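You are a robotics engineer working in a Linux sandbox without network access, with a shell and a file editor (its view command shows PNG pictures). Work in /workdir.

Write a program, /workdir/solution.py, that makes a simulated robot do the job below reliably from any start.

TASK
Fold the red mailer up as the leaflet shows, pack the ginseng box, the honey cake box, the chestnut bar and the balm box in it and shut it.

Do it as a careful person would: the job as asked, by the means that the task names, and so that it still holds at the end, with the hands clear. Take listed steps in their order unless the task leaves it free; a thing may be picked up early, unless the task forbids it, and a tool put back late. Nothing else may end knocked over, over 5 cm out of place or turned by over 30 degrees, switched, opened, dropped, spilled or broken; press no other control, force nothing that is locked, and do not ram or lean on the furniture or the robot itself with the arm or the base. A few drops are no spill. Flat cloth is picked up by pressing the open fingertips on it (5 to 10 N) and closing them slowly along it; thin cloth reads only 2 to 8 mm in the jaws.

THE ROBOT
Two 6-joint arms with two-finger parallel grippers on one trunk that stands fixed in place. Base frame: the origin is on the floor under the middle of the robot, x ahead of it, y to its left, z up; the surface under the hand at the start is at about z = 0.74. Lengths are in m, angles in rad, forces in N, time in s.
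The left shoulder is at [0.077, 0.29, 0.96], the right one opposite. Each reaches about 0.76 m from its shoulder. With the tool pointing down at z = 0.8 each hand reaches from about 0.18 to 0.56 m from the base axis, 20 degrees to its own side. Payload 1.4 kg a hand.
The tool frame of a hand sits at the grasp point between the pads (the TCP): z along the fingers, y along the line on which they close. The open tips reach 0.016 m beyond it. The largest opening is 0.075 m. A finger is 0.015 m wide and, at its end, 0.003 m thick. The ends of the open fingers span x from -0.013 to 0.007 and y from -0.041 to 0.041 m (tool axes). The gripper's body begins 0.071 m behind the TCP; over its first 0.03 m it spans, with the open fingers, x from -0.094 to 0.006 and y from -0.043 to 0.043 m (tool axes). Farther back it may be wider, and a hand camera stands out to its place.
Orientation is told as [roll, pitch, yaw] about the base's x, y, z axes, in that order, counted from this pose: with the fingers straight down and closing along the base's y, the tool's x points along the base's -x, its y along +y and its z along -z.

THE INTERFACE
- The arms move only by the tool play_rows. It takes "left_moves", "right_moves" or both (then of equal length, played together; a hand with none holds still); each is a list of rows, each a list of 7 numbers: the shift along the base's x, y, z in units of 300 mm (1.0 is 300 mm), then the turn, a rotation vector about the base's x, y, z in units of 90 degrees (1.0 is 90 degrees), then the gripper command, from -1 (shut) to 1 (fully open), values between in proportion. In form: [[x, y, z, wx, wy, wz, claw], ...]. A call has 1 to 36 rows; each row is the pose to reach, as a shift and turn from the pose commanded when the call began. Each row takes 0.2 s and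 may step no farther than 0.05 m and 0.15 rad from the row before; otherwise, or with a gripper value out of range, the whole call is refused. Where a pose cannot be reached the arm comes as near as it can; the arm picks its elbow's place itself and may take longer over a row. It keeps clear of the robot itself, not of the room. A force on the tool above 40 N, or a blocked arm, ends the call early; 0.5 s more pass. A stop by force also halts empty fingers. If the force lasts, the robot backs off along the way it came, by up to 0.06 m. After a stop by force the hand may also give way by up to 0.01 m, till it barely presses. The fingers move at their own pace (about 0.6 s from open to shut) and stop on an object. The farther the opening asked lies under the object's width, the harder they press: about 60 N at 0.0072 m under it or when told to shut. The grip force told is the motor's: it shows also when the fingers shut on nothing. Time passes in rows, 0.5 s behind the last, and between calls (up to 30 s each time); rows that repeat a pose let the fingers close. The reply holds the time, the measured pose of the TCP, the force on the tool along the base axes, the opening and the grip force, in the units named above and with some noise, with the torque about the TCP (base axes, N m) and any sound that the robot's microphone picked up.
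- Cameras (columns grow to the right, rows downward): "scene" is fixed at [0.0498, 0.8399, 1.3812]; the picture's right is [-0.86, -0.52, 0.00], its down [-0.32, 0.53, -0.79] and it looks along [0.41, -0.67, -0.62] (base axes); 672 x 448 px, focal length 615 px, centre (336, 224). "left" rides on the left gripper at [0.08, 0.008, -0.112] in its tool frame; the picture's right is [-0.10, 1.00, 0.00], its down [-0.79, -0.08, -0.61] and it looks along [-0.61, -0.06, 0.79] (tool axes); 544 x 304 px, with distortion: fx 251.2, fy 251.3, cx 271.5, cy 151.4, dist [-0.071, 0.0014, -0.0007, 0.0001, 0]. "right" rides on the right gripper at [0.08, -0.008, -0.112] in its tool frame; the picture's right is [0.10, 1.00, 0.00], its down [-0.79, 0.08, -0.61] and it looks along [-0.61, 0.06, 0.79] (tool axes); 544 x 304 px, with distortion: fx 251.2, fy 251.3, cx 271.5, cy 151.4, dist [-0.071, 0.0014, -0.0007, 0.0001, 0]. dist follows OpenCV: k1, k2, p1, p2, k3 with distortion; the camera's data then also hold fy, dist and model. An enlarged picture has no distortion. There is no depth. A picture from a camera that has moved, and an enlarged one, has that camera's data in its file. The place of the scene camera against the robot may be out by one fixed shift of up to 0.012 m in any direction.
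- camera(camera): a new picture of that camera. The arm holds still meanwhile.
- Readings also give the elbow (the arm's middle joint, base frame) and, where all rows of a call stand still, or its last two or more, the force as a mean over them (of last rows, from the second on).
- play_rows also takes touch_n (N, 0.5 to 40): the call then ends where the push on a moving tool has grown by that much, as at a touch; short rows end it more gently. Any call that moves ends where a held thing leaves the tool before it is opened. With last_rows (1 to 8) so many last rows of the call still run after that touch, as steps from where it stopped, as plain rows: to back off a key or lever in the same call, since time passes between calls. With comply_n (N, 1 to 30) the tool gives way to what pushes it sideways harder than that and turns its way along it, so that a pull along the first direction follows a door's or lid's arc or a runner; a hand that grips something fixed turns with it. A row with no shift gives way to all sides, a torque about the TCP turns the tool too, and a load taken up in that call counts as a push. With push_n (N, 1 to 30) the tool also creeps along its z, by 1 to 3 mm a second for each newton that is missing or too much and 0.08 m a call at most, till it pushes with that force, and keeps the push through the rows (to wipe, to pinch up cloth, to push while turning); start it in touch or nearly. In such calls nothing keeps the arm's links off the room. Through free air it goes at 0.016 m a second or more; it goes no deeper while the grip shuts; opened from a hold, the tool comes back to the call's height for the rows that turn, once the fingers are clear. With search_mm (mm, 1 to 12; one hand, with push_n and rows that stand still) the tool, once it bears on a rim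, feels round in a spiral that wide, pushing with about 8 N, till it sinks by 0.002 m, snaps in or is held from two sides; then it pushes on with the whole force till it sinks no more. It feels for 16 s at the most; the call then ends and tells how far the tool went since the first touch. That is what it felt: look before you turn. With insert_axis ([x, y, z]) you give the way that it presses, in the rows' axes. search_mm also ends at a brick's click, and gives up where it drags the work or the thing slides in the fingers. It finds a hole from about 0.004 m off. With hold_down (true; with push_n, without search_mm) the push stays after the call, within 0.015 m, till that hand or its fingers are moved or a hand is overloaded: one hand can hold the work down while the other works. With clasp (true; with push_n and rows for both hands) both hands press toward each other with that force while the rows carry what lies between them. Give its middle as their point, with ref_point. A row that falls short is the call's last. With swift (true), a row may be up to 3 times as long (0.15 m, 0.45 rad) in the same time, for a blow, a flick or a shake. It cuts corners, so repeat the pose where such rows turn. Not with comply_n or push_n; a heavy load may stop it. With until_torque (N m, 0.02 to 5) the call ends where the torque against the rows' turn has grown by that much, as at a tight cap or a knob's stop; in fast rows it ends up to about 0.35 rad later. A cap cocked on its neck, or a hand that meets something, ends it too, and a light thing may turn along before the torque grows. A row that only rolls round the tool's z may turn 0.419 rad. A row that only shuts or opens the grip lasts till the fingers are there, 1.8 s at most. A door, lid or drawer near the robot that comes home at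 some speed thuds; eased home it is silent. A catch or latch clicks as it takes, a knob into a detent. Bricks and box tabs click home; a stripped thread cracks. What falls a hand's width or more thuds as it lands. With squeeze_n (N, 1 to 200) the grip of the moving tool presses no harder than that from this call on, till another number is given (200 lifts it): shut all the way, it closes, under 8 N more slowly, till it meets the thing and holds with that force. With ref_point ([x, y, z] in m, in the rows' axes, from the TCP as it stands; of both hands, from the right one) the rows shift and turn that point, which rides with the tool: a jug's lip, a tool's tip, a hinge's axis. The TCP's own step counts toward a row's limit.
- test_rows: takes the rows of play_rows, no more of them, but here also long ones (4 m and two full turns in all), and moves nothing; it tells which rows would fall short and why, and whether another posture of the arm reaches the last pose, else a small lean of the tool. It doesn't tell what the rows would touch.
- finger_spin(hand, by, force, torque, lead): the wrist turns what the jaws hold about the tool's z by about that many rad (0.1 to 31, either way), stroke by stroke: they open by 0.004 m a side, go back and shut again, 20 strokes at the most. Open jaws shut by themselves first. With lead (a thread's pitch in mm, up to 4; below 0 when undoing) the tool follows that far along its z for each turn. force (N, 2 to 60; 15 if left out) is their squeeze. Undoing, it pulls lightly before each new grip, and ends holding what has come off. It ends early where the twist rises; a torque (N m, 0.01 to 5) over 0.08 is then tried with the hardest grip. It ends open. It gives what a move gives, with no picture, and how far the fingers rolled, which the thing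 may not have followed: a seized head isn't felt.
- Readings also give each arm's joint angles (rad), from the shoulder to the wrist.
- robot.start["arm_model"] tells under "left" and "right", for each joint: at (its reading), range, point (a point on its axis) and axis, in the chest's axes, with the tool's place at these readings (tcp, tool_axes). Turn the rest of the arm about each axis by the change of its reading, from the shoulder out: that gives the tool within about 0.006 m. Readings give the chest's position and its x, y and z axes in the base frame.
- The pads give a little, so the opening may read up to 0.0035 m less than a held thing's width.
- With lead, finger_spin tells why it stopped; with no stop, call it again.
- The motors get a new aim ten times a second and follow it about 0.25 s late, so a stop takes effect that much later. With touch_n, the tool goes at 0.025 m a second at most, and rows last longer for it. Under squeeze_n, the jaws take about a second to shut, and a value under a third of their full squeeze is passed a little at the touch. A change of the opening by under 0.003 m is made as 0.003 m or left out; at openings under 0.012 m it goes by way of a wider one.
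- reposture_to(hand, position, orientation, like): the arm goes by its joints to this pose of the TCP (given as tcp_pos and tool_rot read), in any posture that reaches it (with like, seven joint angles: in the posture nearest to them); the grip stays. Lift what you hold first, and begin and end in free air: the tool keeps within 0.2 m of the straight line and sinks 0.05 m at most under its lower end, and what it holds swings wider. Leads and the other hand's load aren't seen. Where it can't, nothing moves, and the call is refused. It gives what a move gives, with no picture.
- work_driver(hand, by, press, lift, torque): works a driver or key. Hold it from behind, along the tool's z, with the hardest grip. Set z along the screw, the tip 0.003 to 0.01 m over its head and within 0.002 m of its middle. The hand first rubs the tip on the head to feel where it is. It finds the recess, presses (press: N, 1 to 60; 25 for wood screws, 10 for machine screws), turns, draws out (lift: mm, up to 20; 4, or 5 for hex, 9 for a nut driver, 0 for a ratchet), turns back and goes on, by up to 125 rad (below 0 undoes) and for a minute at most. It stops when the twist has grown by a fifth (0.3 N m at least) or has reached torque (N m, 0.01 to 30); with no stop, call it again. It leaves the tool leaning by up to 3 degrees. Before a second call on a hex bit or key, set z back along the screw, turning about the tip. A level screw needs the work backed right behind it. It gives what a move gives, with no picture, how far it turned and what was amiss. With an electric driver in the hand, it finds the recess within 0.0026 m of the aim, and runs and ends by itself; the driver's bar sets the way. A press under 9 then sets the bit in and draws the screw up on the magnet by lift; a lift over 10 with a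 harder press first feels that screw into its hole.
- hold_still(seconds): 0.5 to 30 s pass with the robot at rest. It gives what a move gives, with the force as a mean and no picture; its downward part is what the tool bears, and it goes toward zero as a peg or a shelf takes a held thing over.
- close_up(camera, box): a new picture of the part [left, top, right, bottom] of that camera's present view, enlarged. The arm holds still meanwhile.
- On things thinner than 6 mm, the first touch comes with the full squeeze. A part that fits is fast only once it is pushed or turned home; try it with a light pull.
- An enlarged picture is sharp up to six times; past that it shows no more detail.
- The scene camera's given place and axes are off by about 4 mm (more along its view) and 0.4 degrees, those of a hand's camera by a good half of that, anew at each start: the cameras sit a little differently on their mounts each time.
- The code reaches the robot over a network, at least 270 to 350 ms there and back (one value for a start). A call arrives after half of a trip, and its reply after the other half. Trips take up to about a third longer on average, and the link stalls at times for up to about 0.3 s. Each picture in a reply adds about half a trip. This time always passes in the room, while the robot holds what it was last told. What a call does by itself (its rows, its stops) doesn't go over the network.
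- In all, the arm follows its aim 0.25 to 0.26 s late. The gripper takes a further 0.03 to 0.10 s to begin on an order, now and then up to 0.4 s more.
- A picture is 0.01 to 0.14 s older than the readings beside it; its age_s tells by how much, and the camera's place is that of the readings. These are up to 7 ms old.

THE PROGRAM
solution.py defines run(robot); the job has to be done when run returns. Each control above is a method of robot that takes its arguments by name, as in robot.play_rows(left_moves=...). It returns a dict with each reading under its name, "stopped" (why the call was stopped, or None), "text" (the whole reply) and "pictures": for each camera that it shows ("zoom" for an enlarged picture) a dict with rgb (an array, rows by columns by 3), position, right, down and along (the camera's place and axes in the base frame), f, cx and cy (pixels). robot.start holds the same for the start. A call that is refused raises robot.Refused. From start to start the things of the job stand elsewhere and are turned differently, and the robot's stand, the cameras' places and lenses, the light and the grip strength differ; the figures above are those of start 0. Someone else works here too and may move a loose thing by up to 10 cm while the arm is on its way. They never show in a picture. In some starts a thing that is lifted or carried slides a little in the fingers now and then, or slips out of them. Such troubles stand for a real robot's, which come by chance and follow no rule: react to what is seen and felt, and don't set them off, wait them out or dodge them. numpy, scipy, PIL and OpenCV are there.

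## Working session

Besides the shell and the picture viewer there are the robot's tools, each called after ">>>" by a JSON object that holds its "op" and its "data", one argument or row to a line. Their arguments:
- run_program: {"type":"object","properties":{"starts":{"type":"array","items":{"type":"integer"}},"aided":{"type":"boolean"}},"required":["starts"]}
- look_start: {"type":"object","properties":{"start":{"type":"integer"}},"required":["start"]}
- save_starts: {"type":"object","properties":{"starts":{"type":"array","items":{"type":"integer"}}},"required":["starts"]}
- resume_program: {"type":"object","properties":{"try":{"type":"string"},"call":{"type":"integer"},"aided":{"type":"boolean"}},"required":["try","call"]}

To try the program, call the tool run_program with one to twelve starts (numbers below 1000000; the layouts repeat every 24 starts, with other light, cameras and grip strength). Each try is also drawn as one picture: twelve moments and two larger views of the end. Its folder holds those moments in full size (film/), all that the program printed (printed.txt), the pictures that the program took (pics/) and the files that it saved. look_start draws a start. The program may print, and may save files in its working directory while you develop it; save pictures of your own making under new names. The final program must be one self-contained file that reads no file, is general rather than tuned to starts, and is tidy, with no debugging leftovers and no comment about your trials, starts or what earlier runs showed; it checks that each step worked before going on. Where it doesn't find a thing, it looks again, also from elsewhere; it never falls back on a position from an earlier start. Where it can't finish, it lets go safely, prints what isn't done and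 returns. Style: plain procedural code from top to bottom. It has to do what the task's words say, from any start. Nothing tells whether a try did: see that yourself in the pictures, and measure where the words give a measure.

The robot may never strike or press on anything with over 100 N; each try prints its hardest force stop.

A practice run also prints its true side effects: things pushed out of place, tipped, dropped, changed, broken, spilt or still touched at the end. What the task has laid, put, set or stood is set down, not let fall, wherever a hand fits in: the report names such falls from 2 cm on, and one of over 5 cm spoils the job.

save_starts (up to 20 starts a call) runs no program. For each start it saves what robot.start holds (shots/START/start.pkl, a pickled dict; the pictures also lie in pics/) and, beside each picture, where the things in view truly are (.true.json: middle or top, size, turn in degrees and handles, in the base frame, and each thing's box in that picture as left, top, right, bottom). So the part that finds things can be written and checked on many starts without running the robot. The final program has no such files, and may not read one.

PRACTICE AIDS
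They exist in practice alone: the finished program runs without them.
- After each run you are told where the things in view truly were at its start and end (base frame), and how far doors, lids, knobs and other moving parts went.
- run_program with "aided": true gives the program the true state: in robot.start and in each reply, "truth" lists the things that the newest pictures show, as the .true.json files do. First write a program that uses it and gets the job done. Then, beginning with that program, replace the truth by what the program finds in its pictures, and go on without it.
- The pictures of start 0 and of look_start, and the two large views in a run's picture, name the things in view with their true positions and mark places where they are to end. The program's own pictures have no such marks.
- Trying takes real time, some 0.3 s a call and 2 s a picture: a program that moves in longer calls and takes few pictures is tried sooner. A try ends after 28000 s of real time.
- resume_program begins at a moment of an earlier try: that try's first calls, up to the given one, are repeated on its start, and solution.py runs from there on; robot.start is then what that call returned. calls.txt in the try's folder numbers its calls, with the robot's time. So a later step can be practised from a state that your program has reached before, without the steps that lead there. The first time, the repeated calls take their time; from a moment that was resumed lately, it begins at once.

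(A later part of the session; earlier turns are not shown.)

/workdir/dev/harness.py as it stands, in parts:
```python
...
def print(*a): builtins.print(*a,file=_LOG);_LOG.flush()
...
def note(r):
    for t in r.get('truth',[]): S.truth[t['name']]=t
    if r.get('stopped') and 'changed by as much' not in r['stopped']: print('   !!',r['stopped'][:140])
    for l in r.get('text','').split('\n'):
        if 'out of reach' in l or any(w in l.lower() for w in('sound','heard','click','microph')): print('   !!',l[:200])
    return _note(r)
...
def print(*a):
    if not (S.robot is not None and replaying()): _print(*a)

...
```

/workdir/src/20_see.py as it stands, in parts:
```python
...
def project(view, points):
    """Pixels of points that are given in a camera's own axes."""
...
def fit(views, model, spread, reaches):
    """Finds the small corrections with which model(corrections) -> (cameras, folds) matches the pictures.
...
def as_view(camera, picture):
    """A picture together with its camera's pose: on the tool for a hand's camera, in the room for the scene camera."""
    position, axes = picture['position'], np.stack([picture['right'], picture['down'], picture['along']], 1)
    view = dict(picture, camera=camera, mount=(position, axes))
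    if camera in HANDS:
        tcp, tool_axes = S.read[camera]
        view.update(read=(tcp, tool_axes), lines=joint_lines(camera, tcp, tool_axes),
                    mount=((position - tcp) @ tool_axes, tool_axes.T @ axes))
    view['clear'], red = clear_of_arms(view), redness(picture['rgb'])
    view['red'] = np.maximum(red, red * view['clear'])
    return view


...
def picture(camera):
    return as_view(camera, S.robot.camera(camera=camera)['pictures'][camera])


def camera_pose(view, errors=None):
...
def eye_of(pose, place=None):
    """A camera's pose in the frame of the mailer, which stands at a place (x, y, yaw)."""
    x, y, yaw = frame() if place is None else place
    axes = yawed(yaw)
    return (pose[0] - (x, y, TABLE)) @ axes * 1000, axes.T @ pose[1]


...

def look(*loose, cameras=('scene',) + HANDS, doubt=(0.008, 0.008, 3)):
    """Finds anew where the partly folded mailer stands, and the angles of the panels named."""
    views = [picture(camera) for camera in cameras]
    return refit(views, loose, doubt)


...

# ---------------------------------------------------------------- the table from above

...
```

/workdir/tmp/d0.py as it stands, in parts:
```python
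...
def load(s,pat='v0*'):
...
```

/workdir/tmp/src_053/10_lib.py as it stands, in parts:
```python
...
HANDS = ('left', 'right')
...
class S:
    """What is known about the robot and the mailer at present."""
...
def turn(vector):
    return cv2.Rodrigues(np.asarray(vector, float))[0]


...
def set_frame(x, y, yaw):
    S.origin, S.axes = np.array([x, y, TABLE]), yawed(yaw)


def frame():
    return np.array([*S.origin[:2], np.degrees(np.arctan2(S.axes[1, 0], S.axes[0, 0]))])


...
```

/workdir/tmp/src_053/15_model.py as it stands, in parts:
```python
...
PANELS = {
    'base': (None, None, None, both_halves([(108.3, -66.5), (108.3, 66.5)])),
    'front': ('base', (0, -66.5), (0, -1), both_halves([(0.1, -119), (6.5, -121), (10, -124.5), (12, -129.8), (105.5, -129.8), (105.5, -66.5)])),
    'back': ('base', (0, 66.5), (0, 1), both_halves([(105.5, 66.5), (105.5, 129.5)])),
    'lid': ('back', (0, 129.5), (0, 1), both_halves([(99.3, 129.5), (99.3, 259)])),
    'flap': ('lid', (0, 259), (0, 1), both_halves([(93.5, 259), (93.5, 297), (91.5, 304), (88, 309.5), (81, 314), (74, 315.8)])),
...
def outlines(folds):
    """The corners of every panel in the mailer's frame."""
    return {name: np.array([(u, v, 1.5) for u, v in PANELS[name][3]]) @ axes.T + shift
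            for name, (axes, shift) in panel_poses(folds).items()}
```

```bash
cd /workdir && cut -c1-200 runs/049_start9/log.txt | head -150; grep -h "^pinched" runs/04[5-9]*/log.txt | cut -c1-90 | sort -u | head -20
```

```text
resumed (np.float64(0.00019999999999997797), '/workdir/runs/048_start9/rec.idx', 178)
down #178 l[-217 -48  19] lag[ 0 -0 0] F[-1.3 -0.2 1.5] r[ 63 -70 42] lag[ 6 -2 -6] F[ 2.5 -0.2 15.9] o2.5 g54 T0.19 fw=90 lfe=90 liw=6 low=11 lwt=7 rbe=89 rfe=92 riw=1 row=36 rwt=1 |M[ 2. -3.  2.] -0
raised #179 l[-121 -16 106] lag[3 1 3] F[-0.1 1.8 0.1] fw=90 lbe=90 lfe=90 liw=6 low=79 lwt=7 rbe=89 rfe=92 row=36 rwt=1 |M[ 2. -3.  2.] -0
nudged #182 l[-140  67 129] lag[ 2 -0 1] F[-0.9 1.5 0.7] fw=90 lbe=90 liw=1 llw=2 low=36 lwt=1 rbe=89 rfe=92 riw=1 row=36 rwt=1 |M[ 2. -3.  2.] -0
left alone #184 l[-229  18 132] lag[ 4 2 -2] F[-0.5 1.3 -1.2] bw=88 fw=90 liw=1 llw=2 lwt=1 rbe=89 rfe=92 riw=1 row=36 rwt=1 |M[ 2. -3.  2.] -0
raised #186 l[-120 -16 106] lag[2 1 4] F[-0.4 -1.2 -0.6] r[ 63 -70 42] lag[ 7 -3 -6] F[ 1.2 -0.8 15 ] o2.5 g54 T0.15 fw=90 lbe=90 lfe=90 liw=3 llw=1 low=82 lwt=4 rbe=89 rfe=92 row=36 rwt=1 |M[ 2. -3. 
rolled #188 l[-105 -12  76] lag[ 4 0 -0] F[-1.2 -0.9 2.6] o74.5 r[ 63 -70 42] lag[ 7 -3 -6] F[ 2.2 -1 12.2] o2.5 g54 T0.14 fw=90 lbe=90 lfe=90 liw=13 llw=1 low=90 lwt=67 rbe=89 rfe=92 row=36 rwt=1 |M[
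over #189 l[-101 -10  48] lag[-0 -2 -2] F[-1 -1.3 3.8] o74.9 fw=90 lbe=90 lfe=90 liw=17 llw=1 low=90 lwt=100 rbe=89 rfe=92 row=36 rwt=1 |M[ 2. -3.  1.] -0
half #190 l[-90 -8 34] lag[-4 -4 -2] F[-0.5 -0.8 2.9] o38.9 fw=90 lbe=90 lfe=90 liw=37 llw=1 low=90 lwt=99 rbe=89 rfe=92 row=36 rwt=1 |M[ 2. -3.  1.] -0
deep #191 l[-93 -8 20] lag[-4 -4 -2] F[0.4 0.3 3.6] o33.1 bw=88 fw=90 lbe=90 lfe=90 liw=53 low=90 lwt=99 rbe=89 rfe=92 row=36 rwt=1 |M[ 2. -3.  1.] -0
   !! stopped in row 6 (left hand): the held thing left the tool; the commanded pose is now the measured one
leant #192 l[-95 15 21] lag[0 0 0] F[-1.3 -1.6 1.5] o25.6 g8 T-0.02 bw=88 fw=89 lbe=90 lfe=90 liw=64 low=89 lwt=97 rbe=89 rfe=92 row=36 rwt=1 |M[ 4. 10.  1.] -4
   !! stopped in row 3 (left hand): the held thing left the tool; the commanded pose is now the measured one
gap20 #193 l[-103  24  27] lag[0 0 0] F[-2.6 -1.6 -0.1] o12.2 g12 T-0.14 fw=87 lbe=90 lfe=90 liw=107 llw=1 low=90 lwt=69 rbe=88 rfe=92 row=36 rwt=1 |M[ 2. 18.  3.] -3 tilt1
   !! stopped in row 3 (left hand): the held thing left the tool; the commanded pose is now the measured one
gap15 #194 l[-103  25  28] lag[0 0 0] F[-0.6 -0.2 0.6] o15.1 fw=86 lbe=90 lfe=90 liw=101 llw=1 low=89 lwt=72 rbe=88 rfe=92 row=36 rwt=1 |M[ 1. 19.  3.] -3 tilt1
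   !! stopped in row 3 (left hand): the held thing left the tool; the commanded pose is now the measured one
gap11 #195 l[-105  26  28] lag[0 0 0] F[ 0.4 -1.5 -0.1] o10.8 fw=86 lbe=90 lfe=90 liw=103 llw=1 low=90 lwt=76 rbe=88 rfe=92 row=36 rwt=1 |M[ 1. 19.  3.] -3 tilt1
   !! heard: click, click
touched #199 l[-100  30  21] lag[-0 0 0] F[-0.3 -1.9 2 ] o10.8 fw=86 lbe=90 lfe=90 liw=98 llw=1 low=90 lwt=82 rbe=88 rfe=92 row=36 rwt=1 |M[ 6. 21.  2.] -3
pressed12 #200 l[-100  29  19] lag[ -8 -11 -14] F[-2.2 -5.2 20.5] o11.2 fw=86 lbe=90 lfe=90 liw=98 llw=1 low=90 lwt=82 rbe=88 rfe=92 row=36 rwt=1 |M[ 6. 21.  1.] -3
pressed22 #201 l[-101  27  15] lag[-14 -19 -22] F[-2.2 -8.5 28.2] o11.2 fw=86 lbe=90 lfe=90 liw=98 llw=1 low=90 lwt=82 rbe=88 rfe=92 row=36 rwt=1 |M[ 6. 21.  1.] -3
eased #203 l[-103  25  28] lag[-2 3 4] F[-0.1 -0.8 -0.5] o10.8 fw=88 lbe=90 lfe=90 liw=97 llw=1 low=90 lwt=82 rbe=88 rfe=92 row=36 rwt=1 |M[ 4. 18.  3.] -2 tilt2
opened #204 l[-102  27  30] lag[1 1 2] F[-0.3 -1 -0.1] o26.6 fw=88 lbe=90 lfe=90 liw=97 llw=1 low=90 lwt=82 rbe=88 rfe=92 row=36 rwt=1 |M[ 4. 18.  3.] -2 tilt2
touched #208 l[-105  28  24] lag[0 0 0] F[-0 -0.3 -0.9] o13.7 fw=87 lbe=90 lfe=90 liw=94 llw=1 low=90 lwt=85 rbe=88 rfe=92 row=36 rwt=1 |M[ 2. 14.  2.] -1
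pressed12 #209 l[-104  27  20] lag[ -8 -11 -12] F[ 0.1 -4.2 16.5] o13.7 fw=87 lbe=90 lfe=90 liw=89 llw=1 low=90 lwt=90 rbe=88 rfe=92 row=36 rwt=1 |M[ 2. 14.  1.] -1
pressed22 #210 l[-106  25  15] lag[-14 -19 -20] F[-2.9 -7.7 28.7] o14.0 fw=87 lbe=90 lfe=90 liw=89 llw=1 low=90 lwt=90 rbe=88 rfe=92 row=36 rwt=1 |M[ 2. 14.  1.] -1
eased #212 l[-104  26  30] lag[0 2 2] F[-0  1.1 -1.1] o13.7 fw=88 lbe=90 lfe=90 liw=88 llw=1 low=90 lwt=91 rbe=88 rfe=92 row=36 rwt=1 |M[ 2. 14.  3.] -0 tilt1
opened #213 l[-101  26  30] lag[-1 2 2] F[ 0.2 -0.4 0.8] o26.6 fw=88 lbe=90 lfe=90 liw=88 llw=1 low=90 lwt=91 rbe=88 rfe=92 row=36 rwt=1 |M[ 2. 14.  3.] -0 tilt1
off #214 l[-106  19  98] lag[1 1 2] F[ 0.3 0.1 -1.4] o33.8 fw=88 lbe=90 lfe=90 liw=88 llw=1 low=90 lwt=91 rbe=88 rfe=92 row=36 rwt=1 |M[ 1. 14.  3.] -0 tilt1
look #219 err [ 0.6  1.8 -0.3] sd [0.8 1.4 0.2] [157, 61, 132] back=88/88 left outer=89/90
nudged #228 r[138 69 130] lag[ 0 -2 0] F[-0.4 1.3 -0.4] fw=89 lbe=90 lfe=90 liw=88 low=90 lwt=91 rbe=88 riw=1 rlw=4 row=36 rwt=1 |M[ 2. -2.  2.] 0
left alone #230 r[227 18 129] lag[-2 2 1] F[ 1  1.2 -0.4] bw=90 fw=89 lbe=90 lfe=90 liw=88 low=90 lwt=91 riw=1 rlw=1 row=36 rwt=1 |M[ 2. -2.  2.] 0
raised #232 l[-65 -70 41] lag[-11 -6 -5] F[-0.1 -1.1 12.4] o2.5 g54 T-0.13 r[121 -15 109] lag[-2 0 1] F[1 1.8 0.2] fw=89 lfe=90 liw=88 low=90 lwt=91 rbe=89 rfe=92 riw=3 rlw=1 row=83 rwt=4 |M[ 2. -2.  
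rolled #234 l[-65 -70 41] lag[-11 -6 -5] F[-0.4 -0.3 13.3] o2.5 g54 T0.07 r[105 -12 77] lag[-4 -0 -1] F[ 2.2 -2.1 2.6] o74.9 fw=89 lfe=90 liw=88 low=90 lwt=91 rbe=90 rfe=92 riw=13 rlw=1 row=90 rwt=68 
over #235 r[101 -9 48] lag[ 1 -3 -2] F[ 0.7 -1.1 3.2] o74.9 fw=89 lfe=90 liw=88 low=90 lwt=91 rbe=90 rfe=92 riw=14 rlw=1 row=90 rwt=99 |M[ 2. -2.  1.] 0
half #236 r[93 -8 35] lag[ 1 -4 -3] F[-0.2 0.3 3.4] o38.9 fw=89 lbe=90 lfe=90 liw=88 low=90 lwt=91 rbe=90 rfe=91 riw=37 row=90 rwt=99 |M[ 2. -2.  1.] 0
deep #237 r[96 -8 20] lag[ 0 -4 -2] F[0.8 1.4 3.1] o31.0 fw=89 lbe=90 lfe=90 liw=88 low=90 lwt=91 rbe=90 rfe=91 riw=56 row=90 rwt=99 |M[ 2. -2.  1.] 0
leant #238 r[98 22 26] lag[2 6 4] F[-1.2 -1.3 -1.1] o26.6 fw=89 lbe=90 lfe=90 liw=88 low=90 lwt=91 rbe=90 rfe=90 riw=60 row=90 rwt=98 |M[-0.  1.  2.] 2
gap20 #239 r[99 23 26] lag[2 5 4] F[ 1.6 -2.7 2.1] o22.3 g22 T0.47 fw=89 lbe=90 lfe=90 liw=88 low=90 lwt=91 rbe=90 rfe=90 riw=71 row=90 rwt=91 |M[-0.  1.  2.] 2
gap15 #240 r[101 24 27] lag[2 4 3] F[ 1.3 -3.2 -0.1] o16.2 g8 T0.18 fw=89 lbe=90 lfe=90 liw=88 low=90 lwt=91 rbe=90 rfe=90 riw=95 row=90 rwt=76 |M[-1.  2.  2.] 2
gap11 #241 r[102 25 27] lag[3 3 3] F[ 0.7 -3.4 2 ] o13.7 g17 T0.24 fw=89 lbe=90 lfe=90 liw=88 low=90 lwt=91 rbe=90 rfe=90 riw=103 row=90 rwt=71 |M[-1.  2.  1.] 2
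touched #245 r[102 25 27] lag[-0 -0 0] F[ 0.9 -1  1.6] o11.9 g9 T0.08 fw=89 lbe=90 lfe=90 liw=88 low=90 lwt=91 rbe=90 rfe=90 riw=106 row=90 rwt=70 |M[-1.  2.  1.] 2
pressed12 #246 r[103 24 24] lag[ 6 -14 -15] F[ 1.4 -5.2 12.4] o11.9 g9 T0.07 fw=89 lbe=90 lfe=90 liw=88 low=90 lwt=91 rbe=90 rfe=90 riw=106 row=90 rwt=70 |M[-1.  2.  1.] 2
pressed22 #247 r[104 24 21] lag[ 11 -27 -26] F[ 0.3 -3.1 17.7] o11.9 g8 T0.02 fw=89 lbe=90 lfe=90 liw=88 low=90 lwt=91 rbe=90 rfe=90 riw=106 row=90 rwt=70 |M[-1.  3.  1.] 2
pressed32 #248 r[106 20 15] lag[ 16 -36 -33] F[ 2 -4.6 28.4] o11.9 g9 T0.07 fw=89 lbe=90 lfe=90 liw=88 low=90 lwt=91 rbe=90 rfe=90 riw=107 row=90 rwt=70 |M[-1.  3.  1.] 2
   !! stopped in row 12 (right hand): the held thing left the tool; the commanded pose is now the measured one
eased #250 r[106 21 23] lag[0 0 0] F[ 0.2 -0.2 0.6] o8.6 g54 T0.04 fw=88 lbe=90 lfe=90 liw=89 low=90 lwt=91 rbe=90 rfe=90 riw=106 row=90 rwt=74 |M[-0.  1.  2.] 0
opened #251 r[102 28 31] lag[-1 0 1] F[-0.4 1 -0.2] o27.4 fw=88 lfe=90 liw=89 low=90 lwt=91 rbe=90 rfe=90 riw=103 rlw=1 row=90 rwt=76 |M[-0.  1.  2.] 0
   !! heard: click, click
touched #255 r[105 30 25] lag[-0 0 -0] F[-0.4 1.2 -0.4] o14.4 fw=89 lfe=90 liw=89 low=90 lwt=91 rbe=90 rfe=90 riw=99 rlw=1 row=90 rwt=81 |M[-0.  1.  2.] 1
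pressed12 #256 r[104 29 21] lag[ 7 -14 -15] F[ 2.2 -7.1 20.5] o14.8 fw=89 lbe=90 lfe=90 liw=89 low=90 lwt=91 rbe=90 rfe=90 riw=90 row=90 rwt=90 |M[-0.  1.  1.] 1
pressed22 #257 r[106 27 17] lag[ 11 -25 -25] F[ 1 -9.7 27.7] o14.8 fw=89 lbe=90 lfe=90 liw=89 low=90 lwt=91 rbe=90 rfe=90 riw=90 row=90 rwt=90 |M[-0.  2.  1.] 1
   !! stopped in row 3 (right hand): the force on the tool passed its limit at 43 N (the readings are from after the stop); the commanded pose is 
eased #260 r[106 20 21] lag[-3 8 11] F[ 0  0.4 -0.8] o14.4 fw=89 lbe=90 lfe=90 liw=89 low=90 lwt=91 rbe=90 rfe=90 riw=89 row=90 rwt=90 |M[-0.  2.  2.] 1
opened #261 r[105 20 21] lag[-4 8 11] F[ 0.4 -0.1 0.1] o27.4 fw=89 lbe=90 lfe=90 liw=89 low=90 lwt=91 rbe=90 rfe=90 riw=89 row=90 rwt=90 |M[-0.  2.  2.] 1
off #262 r[109 13 90] lag[-4 7 10] F[ 0.1 0.5 -0.7] o33.5 fw=89 lfe=90 liw=89 low=90 lwt=91 rbe=90 rfe=90 riw=89 rlw=1 row=90 rwt=90 |M[-0.  2.  2.] 1
look #267 err [ 2.2  0.1 -0. ] sd [0.9 1.6 0.2] [149, 102, 59] back=90/90 right outer=88/90
right #268  fw=89 liw=89 low=90 lwt=91 rbe=90 rfe=90 riw=89 rlw=1 row=90 rwt=90 |M[-0. -2.  1.] 0
pinched #155 l[-61 -64 43] lag[-1 -4 -1] F[0.1 0.2 2.7] o2.5 g54 T0.21 bw=79 fw=89 lbe=90 
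pinched #173 r[ 61 -66 43] lag[ 1 -2 -1] F[0.5 0.1 2.6] o2.5 g54 T-0.14 bw=76 fw=90 lfe=90
pinched #42 l[-46 -43 135] lag[-3 -6 -2] F[-0.3 -0  2.4] o2.3 g56 T-0.17 bw=47 fw=14 |M[-1
pinched #42 l[-47 -40 136] lag[-2 -8 -4] F[-1  2.2 -0.4] o2.5 g54 T0.00 bw=49 fw=12 |M[-2.
pinched #42 l[-47 -41 136] lag[-2 -8 -3] F[ 0.8 1.4 -0.4] o2.6 g56 T0.29 bw=48 fw=13 |M[-2
pinched #42 l[-48 -41 136] lag[-1 -8 -3] F[0.9 1.9 0.4] o2.6 g56 T-0.08 bw=48 fw=13 |M[-2.
pinched #43 l[-46 -40 139] lag[-3 -9 -4] F[-0.1 3.5 -0.3] o2.6 g56 T0.05 bw=49 fw=12 |M[ 0
pinched #43 l[-47 -42 134] lag[-2 -7 -1] F[0.1 1.6 1.9] o2.3 g56 T-0.16 bw=47 fw=15 |M[-1.
pinched #43 l[-48 -40 137] lag[-1 -8 -4] F[-0.7 1.5 1.2] o2.5 g54 T-0.17 bw=49 fw=12 |M[ 0
pinched #43 l[-48 -50 132] lag[-1 1 1] F[ 0.6 1 -0.6] fw=1 |M[-4. -1.  2.] -1
```

```bash
cd /workdir && python3 - <<'E'
p='src/20_see.py';s=open(p).read()
a=s.index("def look(");b=s.index("# ---------------------------------------------------------------- the table from above")
s=s[:a]+'''def red_within(views, poses, place, corners):
    """The area (cm2) of red, less that of other colours, that the pictures show within the mailer's panels."""
    total = 0
    for view, pose in zip(views, poses):
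        position, axes = eye_of(pose, place)
        drawn, scale = np.zeros(view['small'].shape, np.uint8), np.linalg.norm(position) / view['f']
        for points in corners:
            points = (points - position) @ axes
            if (points[:, 2] > 20).all():
                cv2.fillPoly(drawn, [np.round(project(view, points) * 4).astype(np.int32)], 1, shift=4)
        total += (view['small'] * drawn).sum() * (0.4 * scale) ** 2
    return total


def match(views, loose):
    """Fits the mailer's place and the angles of its loose panels to pictures: first by its area, then by its edges."""
    poses, corners = [camera_pose(view) for view in views], outlines(S.folds).values()
    places = [frame() + (x, y, yaw) for x in np.linspace(-0.1, 0.1, 11) for y in np.linspace(-0.1, 0.1, 11) for yaw in (-16, -8, 0, 8, 16)]
    areas = [red_within(views, poses, place, corners) for place in places]
    moved = max(areas) > 1.15 * areas[len(places) // 2]
    if moved:
        set_frame(*places[np.argmax(areas)])

    def model(x):
        wobbles = x[3 + len(loose):].reshape(-1, 3)
        eyes = [eye_of((position, turn(wobble) @ axes), frame() + x[:3]) for (position, axes), wobble in zip(poses, wobbles)]
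        return eyes, {**S.folds, **{name: S.folds.get(name, 0) + change for name, change in zip(loose, x[3:])}}

    for _ in range(2):
        x = fit(views, model, np.diag([0.008, 0.008, 3] + [8] * len(loose) + [0.003] * 3 * len(views)), (24, 16, 10, 6, 4, 3))[0]
        S.folds, settled = model(x)[1], not moved
        set_frame(*(frame() + x[:3]))
        for name in loose:
            angles = [S.folds[name], *range(0, 131, 10)]
            areas = [red_within(views, poses, frame(), outlines({**S.folds, name: angle}).values()) for angle in angles]
            if max(areas) > areas[0] + 15:
                S.folds[name], settled = angles[np.argmax(areas)], False
        if settled:
            break


def look(*loose):
    """Finds anew where the partly folded mailer stands, and the angles of the panels named."""
    match([picture(camera) for camera in ('scene',) + HANDS], loose)


'''+s[b:]
s=s.replace("    view['red'] = np.maximum(red, red * view['clear'])\n","    view['red'] = np.maximum(red, red * view['clear'])\n    view['small'] = cv2.resize(view['red'], None, fx=0.25, fy=0.25, interpolation=cv2.INTER_AREA)\n")
open(p,'w').write(s)
E
cat > tmp/d7.py <<'E'
exec(open('/workdir/tmp/v0.py').read())
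import os
LONG={'outer':'outer wall','top':'wall top','inner':'inner wall','front':'front wall','back':'back wall','wing':'lid wing','flap':'tuck flap'}
def tname(n): return 'red mailer '+' '.join(n.split()[:-1]+[LONG.get(n.split()[-1],n.split()[-1])])
def looks(run):
    F=open(f'/workdir/runs/{run}/rec.pkl','rb');R=[]
    try:
        while 1: R.append(pickle.load(F))
    except EOFError: pass
    fs=sorted(glob.glob(f'/workdir/runs/{run}/v*_scene.pkl'))
    for f in fs:
        n=int(os.path.basename(f)[1:4]);g=[f]+[f'/workdir/runs/{run}/v{n+i+1:03d}_{h}.pkl' for i,h in enumerate(HANDS)]
        if n<34 or not all(map(os.path.exists,g)): continue
        V=[]
        for q in g:
            k=pickle.load(open(q,'rb'));S.errors=k['errors']
            for j in range(len(R)):
                if R[j][0]=='camera' and any(np.array_equal(p['rgb'],k['pic']['rgb']) for p in R[j][1]['pictures'].values()): break
            for r in R[max(0,j-6):j+1]: note(r[1])
            V.append(as_view(k['view']['camera'],k['pic']))
        yield n,V,k,{p:k['truth'].get(tname(p),{}).get('now',0) for p in PANELS if p!='base'}
np.set_printoptions(precision=0,suppress=True)
if __name__=='__main__':
  rng=np.random.default_rng(0)
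  for run in sys.argv[1:]:
    for n,V,k,T in looks(run):
        loose=['front','back'] if T['left outer']<20 and T['right outer']<20 else ['back','right outer'] if T['left wing']<50 else ['lid','flap']
        print(run,n,*[f'{l}={T[l]:.0f}' for l in loose],end=' ');t=time.time()
        for d,wrong in (((0,0,0),0),((*rng.uniform(-.08,.08,2),rng.uniform(-10,10)),0),((0,0,0),1)):
            set_frame(*(k['place']+d));S.folds=dict(T)
            if wrong: S.folds[loose[0]]=T[loose[0]]+(45 if T[loose[0]]<45 else -50)
            match(V,loose);print('|',(frame()-k['place'])*(1e3,1e3,1),np.array([S.folds[l]-T[l] for l in loose]),end=' ')
        print('%.0fs'%(time.time()-t))
E
python3 tmp/d7.py 046_start9 046_start37 049_start9 053_start9 | sed 's/\. / /g;s/\.\]/]/g;s/  */ /g'
```

```text
046_start9 70 front=82 back=33 | [1 1 0] [-2 0] | [1 2 0] [-2 0] | [1 2 0] [-2 0] 15s
046_start9 90 front=82 back=89 | [-0 2 0] [ 0 -6] | [-0 2 0] [ 0 -6] | [-0 2 -0] [ 6 -6] 18s
046_start9 104 front=82 back=83 | [ 1 1 -0] [-6 -0] | [ 2 1 -0] [-7 -0] | [2 2 0] [-56 -0] 15s
046_start9 123 front=75 back=80 | [-0 -1 -1] [ 0 -1] | [-0 -1 -1] [ 0 -1] | [-0 -1 -1] [ 0 -1] 14s
046_start9 130 front=75 back=80 | [ 0 1 -1] [-1 -1] | [ 0 1 -1] [-1 -1] | [ 0 1 -1] [-1 -0] 13s
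046_start9 149 front=75 back=80 | [ 1 1 -1] [-1 -1] | [ 1 1 -1] [-1 -1] | [ 0 1 -1] [-1 -1] 17s
046_start9 166 back=76 right outer=37 | [0 0 0] [-0 -0] | [0 0 0] [-0 -0] | [0 0 0] [-0 -0] 22s
046_start9 183 back=76 right outer=36 | [ 0 1 -0] [-2 -0] | [ 0 1 -0] [-2 -0] | [ 0 1 -0] [-1 -0] 18s
046_start9 191 back=81 right outer=36 | [4 2 0] [-0 0] | [5 1 1] [ 0 -4] | [4 2 0] [-0 0] 17s
046_start9 197 back=81 right outer=86 | [2 3 0] [-0 -5] | [2 4 0] [-0 -5] | [2 4 0] [-0 -5] 14s
046_start37 71 front=46 back=0 | [-2 4 -1] [1 1] | [ 4 0 -0] [-26 1] | [-2 4 -1] [-53 1] 12s
046_start37 91 front=53 back=4 | [ 2 1 -0] [-3 -4] | [ 2 1 -0] [-4 -4] | [ 2 1 -0] [-1 -4] 12s
046_start37 104 front=52 back=6 | [ 1 0 -0] [-4 -1] | [ 1 1 -0] [-4 -1] | [ 1 0 -0] [-4 -1] 11s
046_start37 121 front=52 back=6 | [ 1 2 -0] [ 4 -6] | [-0 3 -1] [ 5 -5] | [ 1 2 -0] [ 4 -6] 11s
046_start37 128 front=52 back=6 | [-1 2 -0] [-2 -1] | [-0 1 -0] [-2 -1] | [-1 2 -0] [-3 -1] 10s
046_start37 147 front=40 back=6 | [ 1 -1 0] [-4 -6] | [ 1 -1 0] [-4 -6] | [ 1 -0 -0] [-4 -6] 11s
049_start9 217 back=88 right outer=36 | [-0 2 -1] [-0 0] | [-0 1 -0] [-1 0] | [-0 2 -1] [-0 0] 11s
049_start9 265 back=90 right outer=90 | [-1 1 0] [-2 -2] | [-0 1 0] [-2 -2] | [-0 0 0] [-2 -2] 13s
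053_start9 267 back=90 right outer=90 | [1 2 0] [-1 -2] | [ 1 2 -0] [-1 -2] | [ 1 2 -0] [-1 -2] 12s
053_start9 285 back=89 right outer=90 | [ 0 -1 -1] [2 2] | [ 0 -1 -1] [2 2] | [-0 -1 -1] [2 2] 12s
053_start9 305 lid=-4 flap=0 | [-0 1 1] [1 2] | [-0 1 1] [1 2] | [ 34 -4 -22] [30 -1] 11s
053_start9 319 lid=1 flap=43 | [-1 -0 -1] [-1 -1] | [-1 -0 -1] [-1 -2] | [30 26 25] [4 2] 13s
053_start9 357 lid=91 flap=89 | [-1 0 -0] [ 1 -2] | [-1 0 -0] [ 2 -2] | [-1 0 -0] [ 1 -2] 16s
```

```bash
cd /workdir && python3 - <<'E'
p='src/20_see.py';s=open(p).read()
a=s.index("def red_within(");b=s.index("def look(")
s=s[:a]+'''def red_within(views, place, corners):
    """The areas (cm2) of red and of other colours that the pictures show within the mailer's panels."""
    areas = np.zeros(2)
    for view in views:
        position, axes = eye_of(view['pose'], place)
        drawn = np.zeros(view['small'].shape, np.uint8)
        for points in corners:
            points = (points - position) @ axes
            if (points[:, 2] > 20).all():
                cv2.fillPoly(drawn, [np.round(project(view, points) * 4).astype(np.int32)], 1, shift=4)
        inside = view['small'][drawn > 0] * (0.4 * np.linalg.norm(position) / view['f']) ** 2
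        areas += inside.clip(0).sum(), -inside.clip(None, 0).sum()
    return areas


def settle(views, loose, place, folds):
    """Fits the mailer's place and its loose panels to the edges in pictures, from angles at which the panels cover most red."""
    folds = dict(folds)

    def model(x):
        wobbles = x[3 + len(loose):].reshape(-1, 3)
        eyes = [eye_of((view['pose'][0], turn(wobble) @ view['pose'][1]), place + x[:3]) for view, wobble in zip(views, wobbles)]
        return eyes, {**folds, **{name: folds.get(name, 0) + change for name, change in zip(loose, x[3:])}}

    for again in (True, False):
        x = fit(views, model, np.diag([0.008, 0.008, 3] + [8] * len(loose) + [0.003] * 3 * len(views)), (24, 16, 10, 6, 4, 3))[0]
        place, folds, changed = place + x[:3], model(x)[1], False
        for name in loose if again else ():
            angles = [folds[name], *range(0, 131, 10)]
            gains = [np.subtract(*red_within(views, place, outlines({**folds, name: angle}).values())) for angle in angles]
            if max(gains) > gains[0] + 15:
                folds[name], changed = angles[np.argmax(gains)], True
        if not changed:
            return red_within(views, place, outlines(folds).values()), place, folds


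def match(views, loose):
    """Fits the mailer to pictures; where it is not as expected, searches round about for it."""
    views = [dict(view, pose=camera_pose(view)) for view in views]
    (red, other), place, folds = settle(views, loose, frame(), S.folds)
    if other > 0.03 * red or any(abs(folds[name] - S.folds.get(name, 0)) > 15 for name in loose):
        shifts, corners = np.linspace(-0.1, 0.1, 11), outlines(S.folds).values()
        places = [frame() + (x, y, yaw) for x in shifts for y in shifts for yaw in (-12, 0, 12)]
        elsewhere = settle(views, loose, max(places, key=lambda place: np.subtract(*red_within(views, place, corners))), S.folds)
        if np.subtract(*elsewhere[0]) > 1.03 * (red - other):
            (red, other), place, folds = elsewhere
    set_frame(*place)
    S.folds = folds
    return other / (red + other + 1)


'''+s[b:]
s=s.replace("    match([picture(camera) for","    return match([picture(camera) for")
open(p,'w').write(s)
E
sed -i "s/match(V,loose);print('|',/q=match(V,loose);print('|%.2f'%q,/" tmp/d7.py; python3 tmp/d7.py 046_start9 049_start9 053_start9 | sed 's/\. / /g;s/\.\]/]/g;s/  */ /g'
```

```text
046_start9 70 front=82 back=33 |0.01 [1 1 0] [-2 0] |0.01 [1 2 0] [-2 0] |0.01 [1 2 0] [-2 0] 8s
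046_start9 90 front=82 back=89 |0.02 [-0 2 0] [ 0 -6] |0.02 [ 0 2 -0] [ 4 -6] |0.02 [-0 2 -0] [ 6 -6] 8s
046_start9 104 front=82 back=83 |0.01 [ 1 1 -0] [-6 -0] |0.02 [ 2 5 -0] [-8 0] |0.01 [2 2 0] [-56 -0] 2s
046_start9 123 front=75 back=80 |0.01 [-0 -1 -1] [ 0 -1] |0.01 [ 1 -1 -1] [-1 -1] |0.01 [-0 -1 -1] [ 0 -1] 7s
046_start9 130 front=75 back=80 |0.02 [ 0 1 -1] [-1 -1] |0.02 [ 0 1 -1] [-1 -1] |0.02 [ 0 1 -1] [-1 -0] 8s
046_start9 149 front=75 back=80 |0.01 [ 1 1 -1] [-1 -1] |0.01 [ 1 1 -1] [-1 -1] |0.01 [ 0 1 -1] [-1 -1] 8s
046_start9 166 back=76 right outer=37 |0.02 [0 0 0] [-0 -0] |0.02 [-0 -0 0] [-0 -0] |0.02 [0 0 0] [-0 -0] 5s
046_start9 183 back=76 right outer=36 |0.02 [ 0 1 -0] [-2 -0] |0.02 [ 0 1 -0] [-2 -0] |0.02 [ 0 1 -0] [-1 -0] 7s
046_start9 191 back=81 right outer=36 |0.02 [4 2 0] [-0 0] |0.02 [5 1 1] [ 0 -4] |0.02 [4 2 0] [-0 0] 5s
046_start9 197 back=81 right outer=86 |0.01 [2 3 0] [-0 -5] |0.01 [ 3 -8 1] [-1 6] |0.01 [2 4 0] [-0 -5] 7s
049_start9 217 back=88 right outer=36 |0.02 [-0 2 -1] [-0 0] |0.02 [ 0 1 -1] [-0 0] |0.02 [-0 2 -1] [-0 0] 5s
049_start9 265 back=90 right outer=90 |0.01 [-1 1 0] [-2 -2] |0.01 [ 0 -2 0] [-2 -0] |0.01 [-0 0 0] [-2 -2] 5s
053_start9 267 back=90 right outer=90 |0.01 [1 2 0] [-1 -2] |0.01 [2 1 0] [-1 -2] |0.01 [ 1 2 -0] [-1 -2] 8s
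053_start9 285 back=89 right outer=90 |0.01 [ 0 -1 -1] [2 2] |0.01 [-1 -1 -1] [2 1] |0.01 [-0 -1 -1] [2 2] 5s
053_start9 305 lid=-4 flap=0 |0.01 [-0 1 1] [1 2] |0.02 [ 1 -1 -0] [1 1] |0.01 [-0 1 1] [1 2] 5s
053_start9 319 lid=1 flap=43 |0.04 [-1 -0 -1] [-1 -1] |0.04 [-1 -0 -1] [-1 -1] |0.04 [-1 -0 -1] [-1 -1] 11s
053_start9 357 lid=91 flap=89 |0.03 [-1 0 -0] [ 1 -2] |0.03 [-1 0 0] [ 1 -2] |0.03 [-1 0 -0] [ 1 -2] 10s
```

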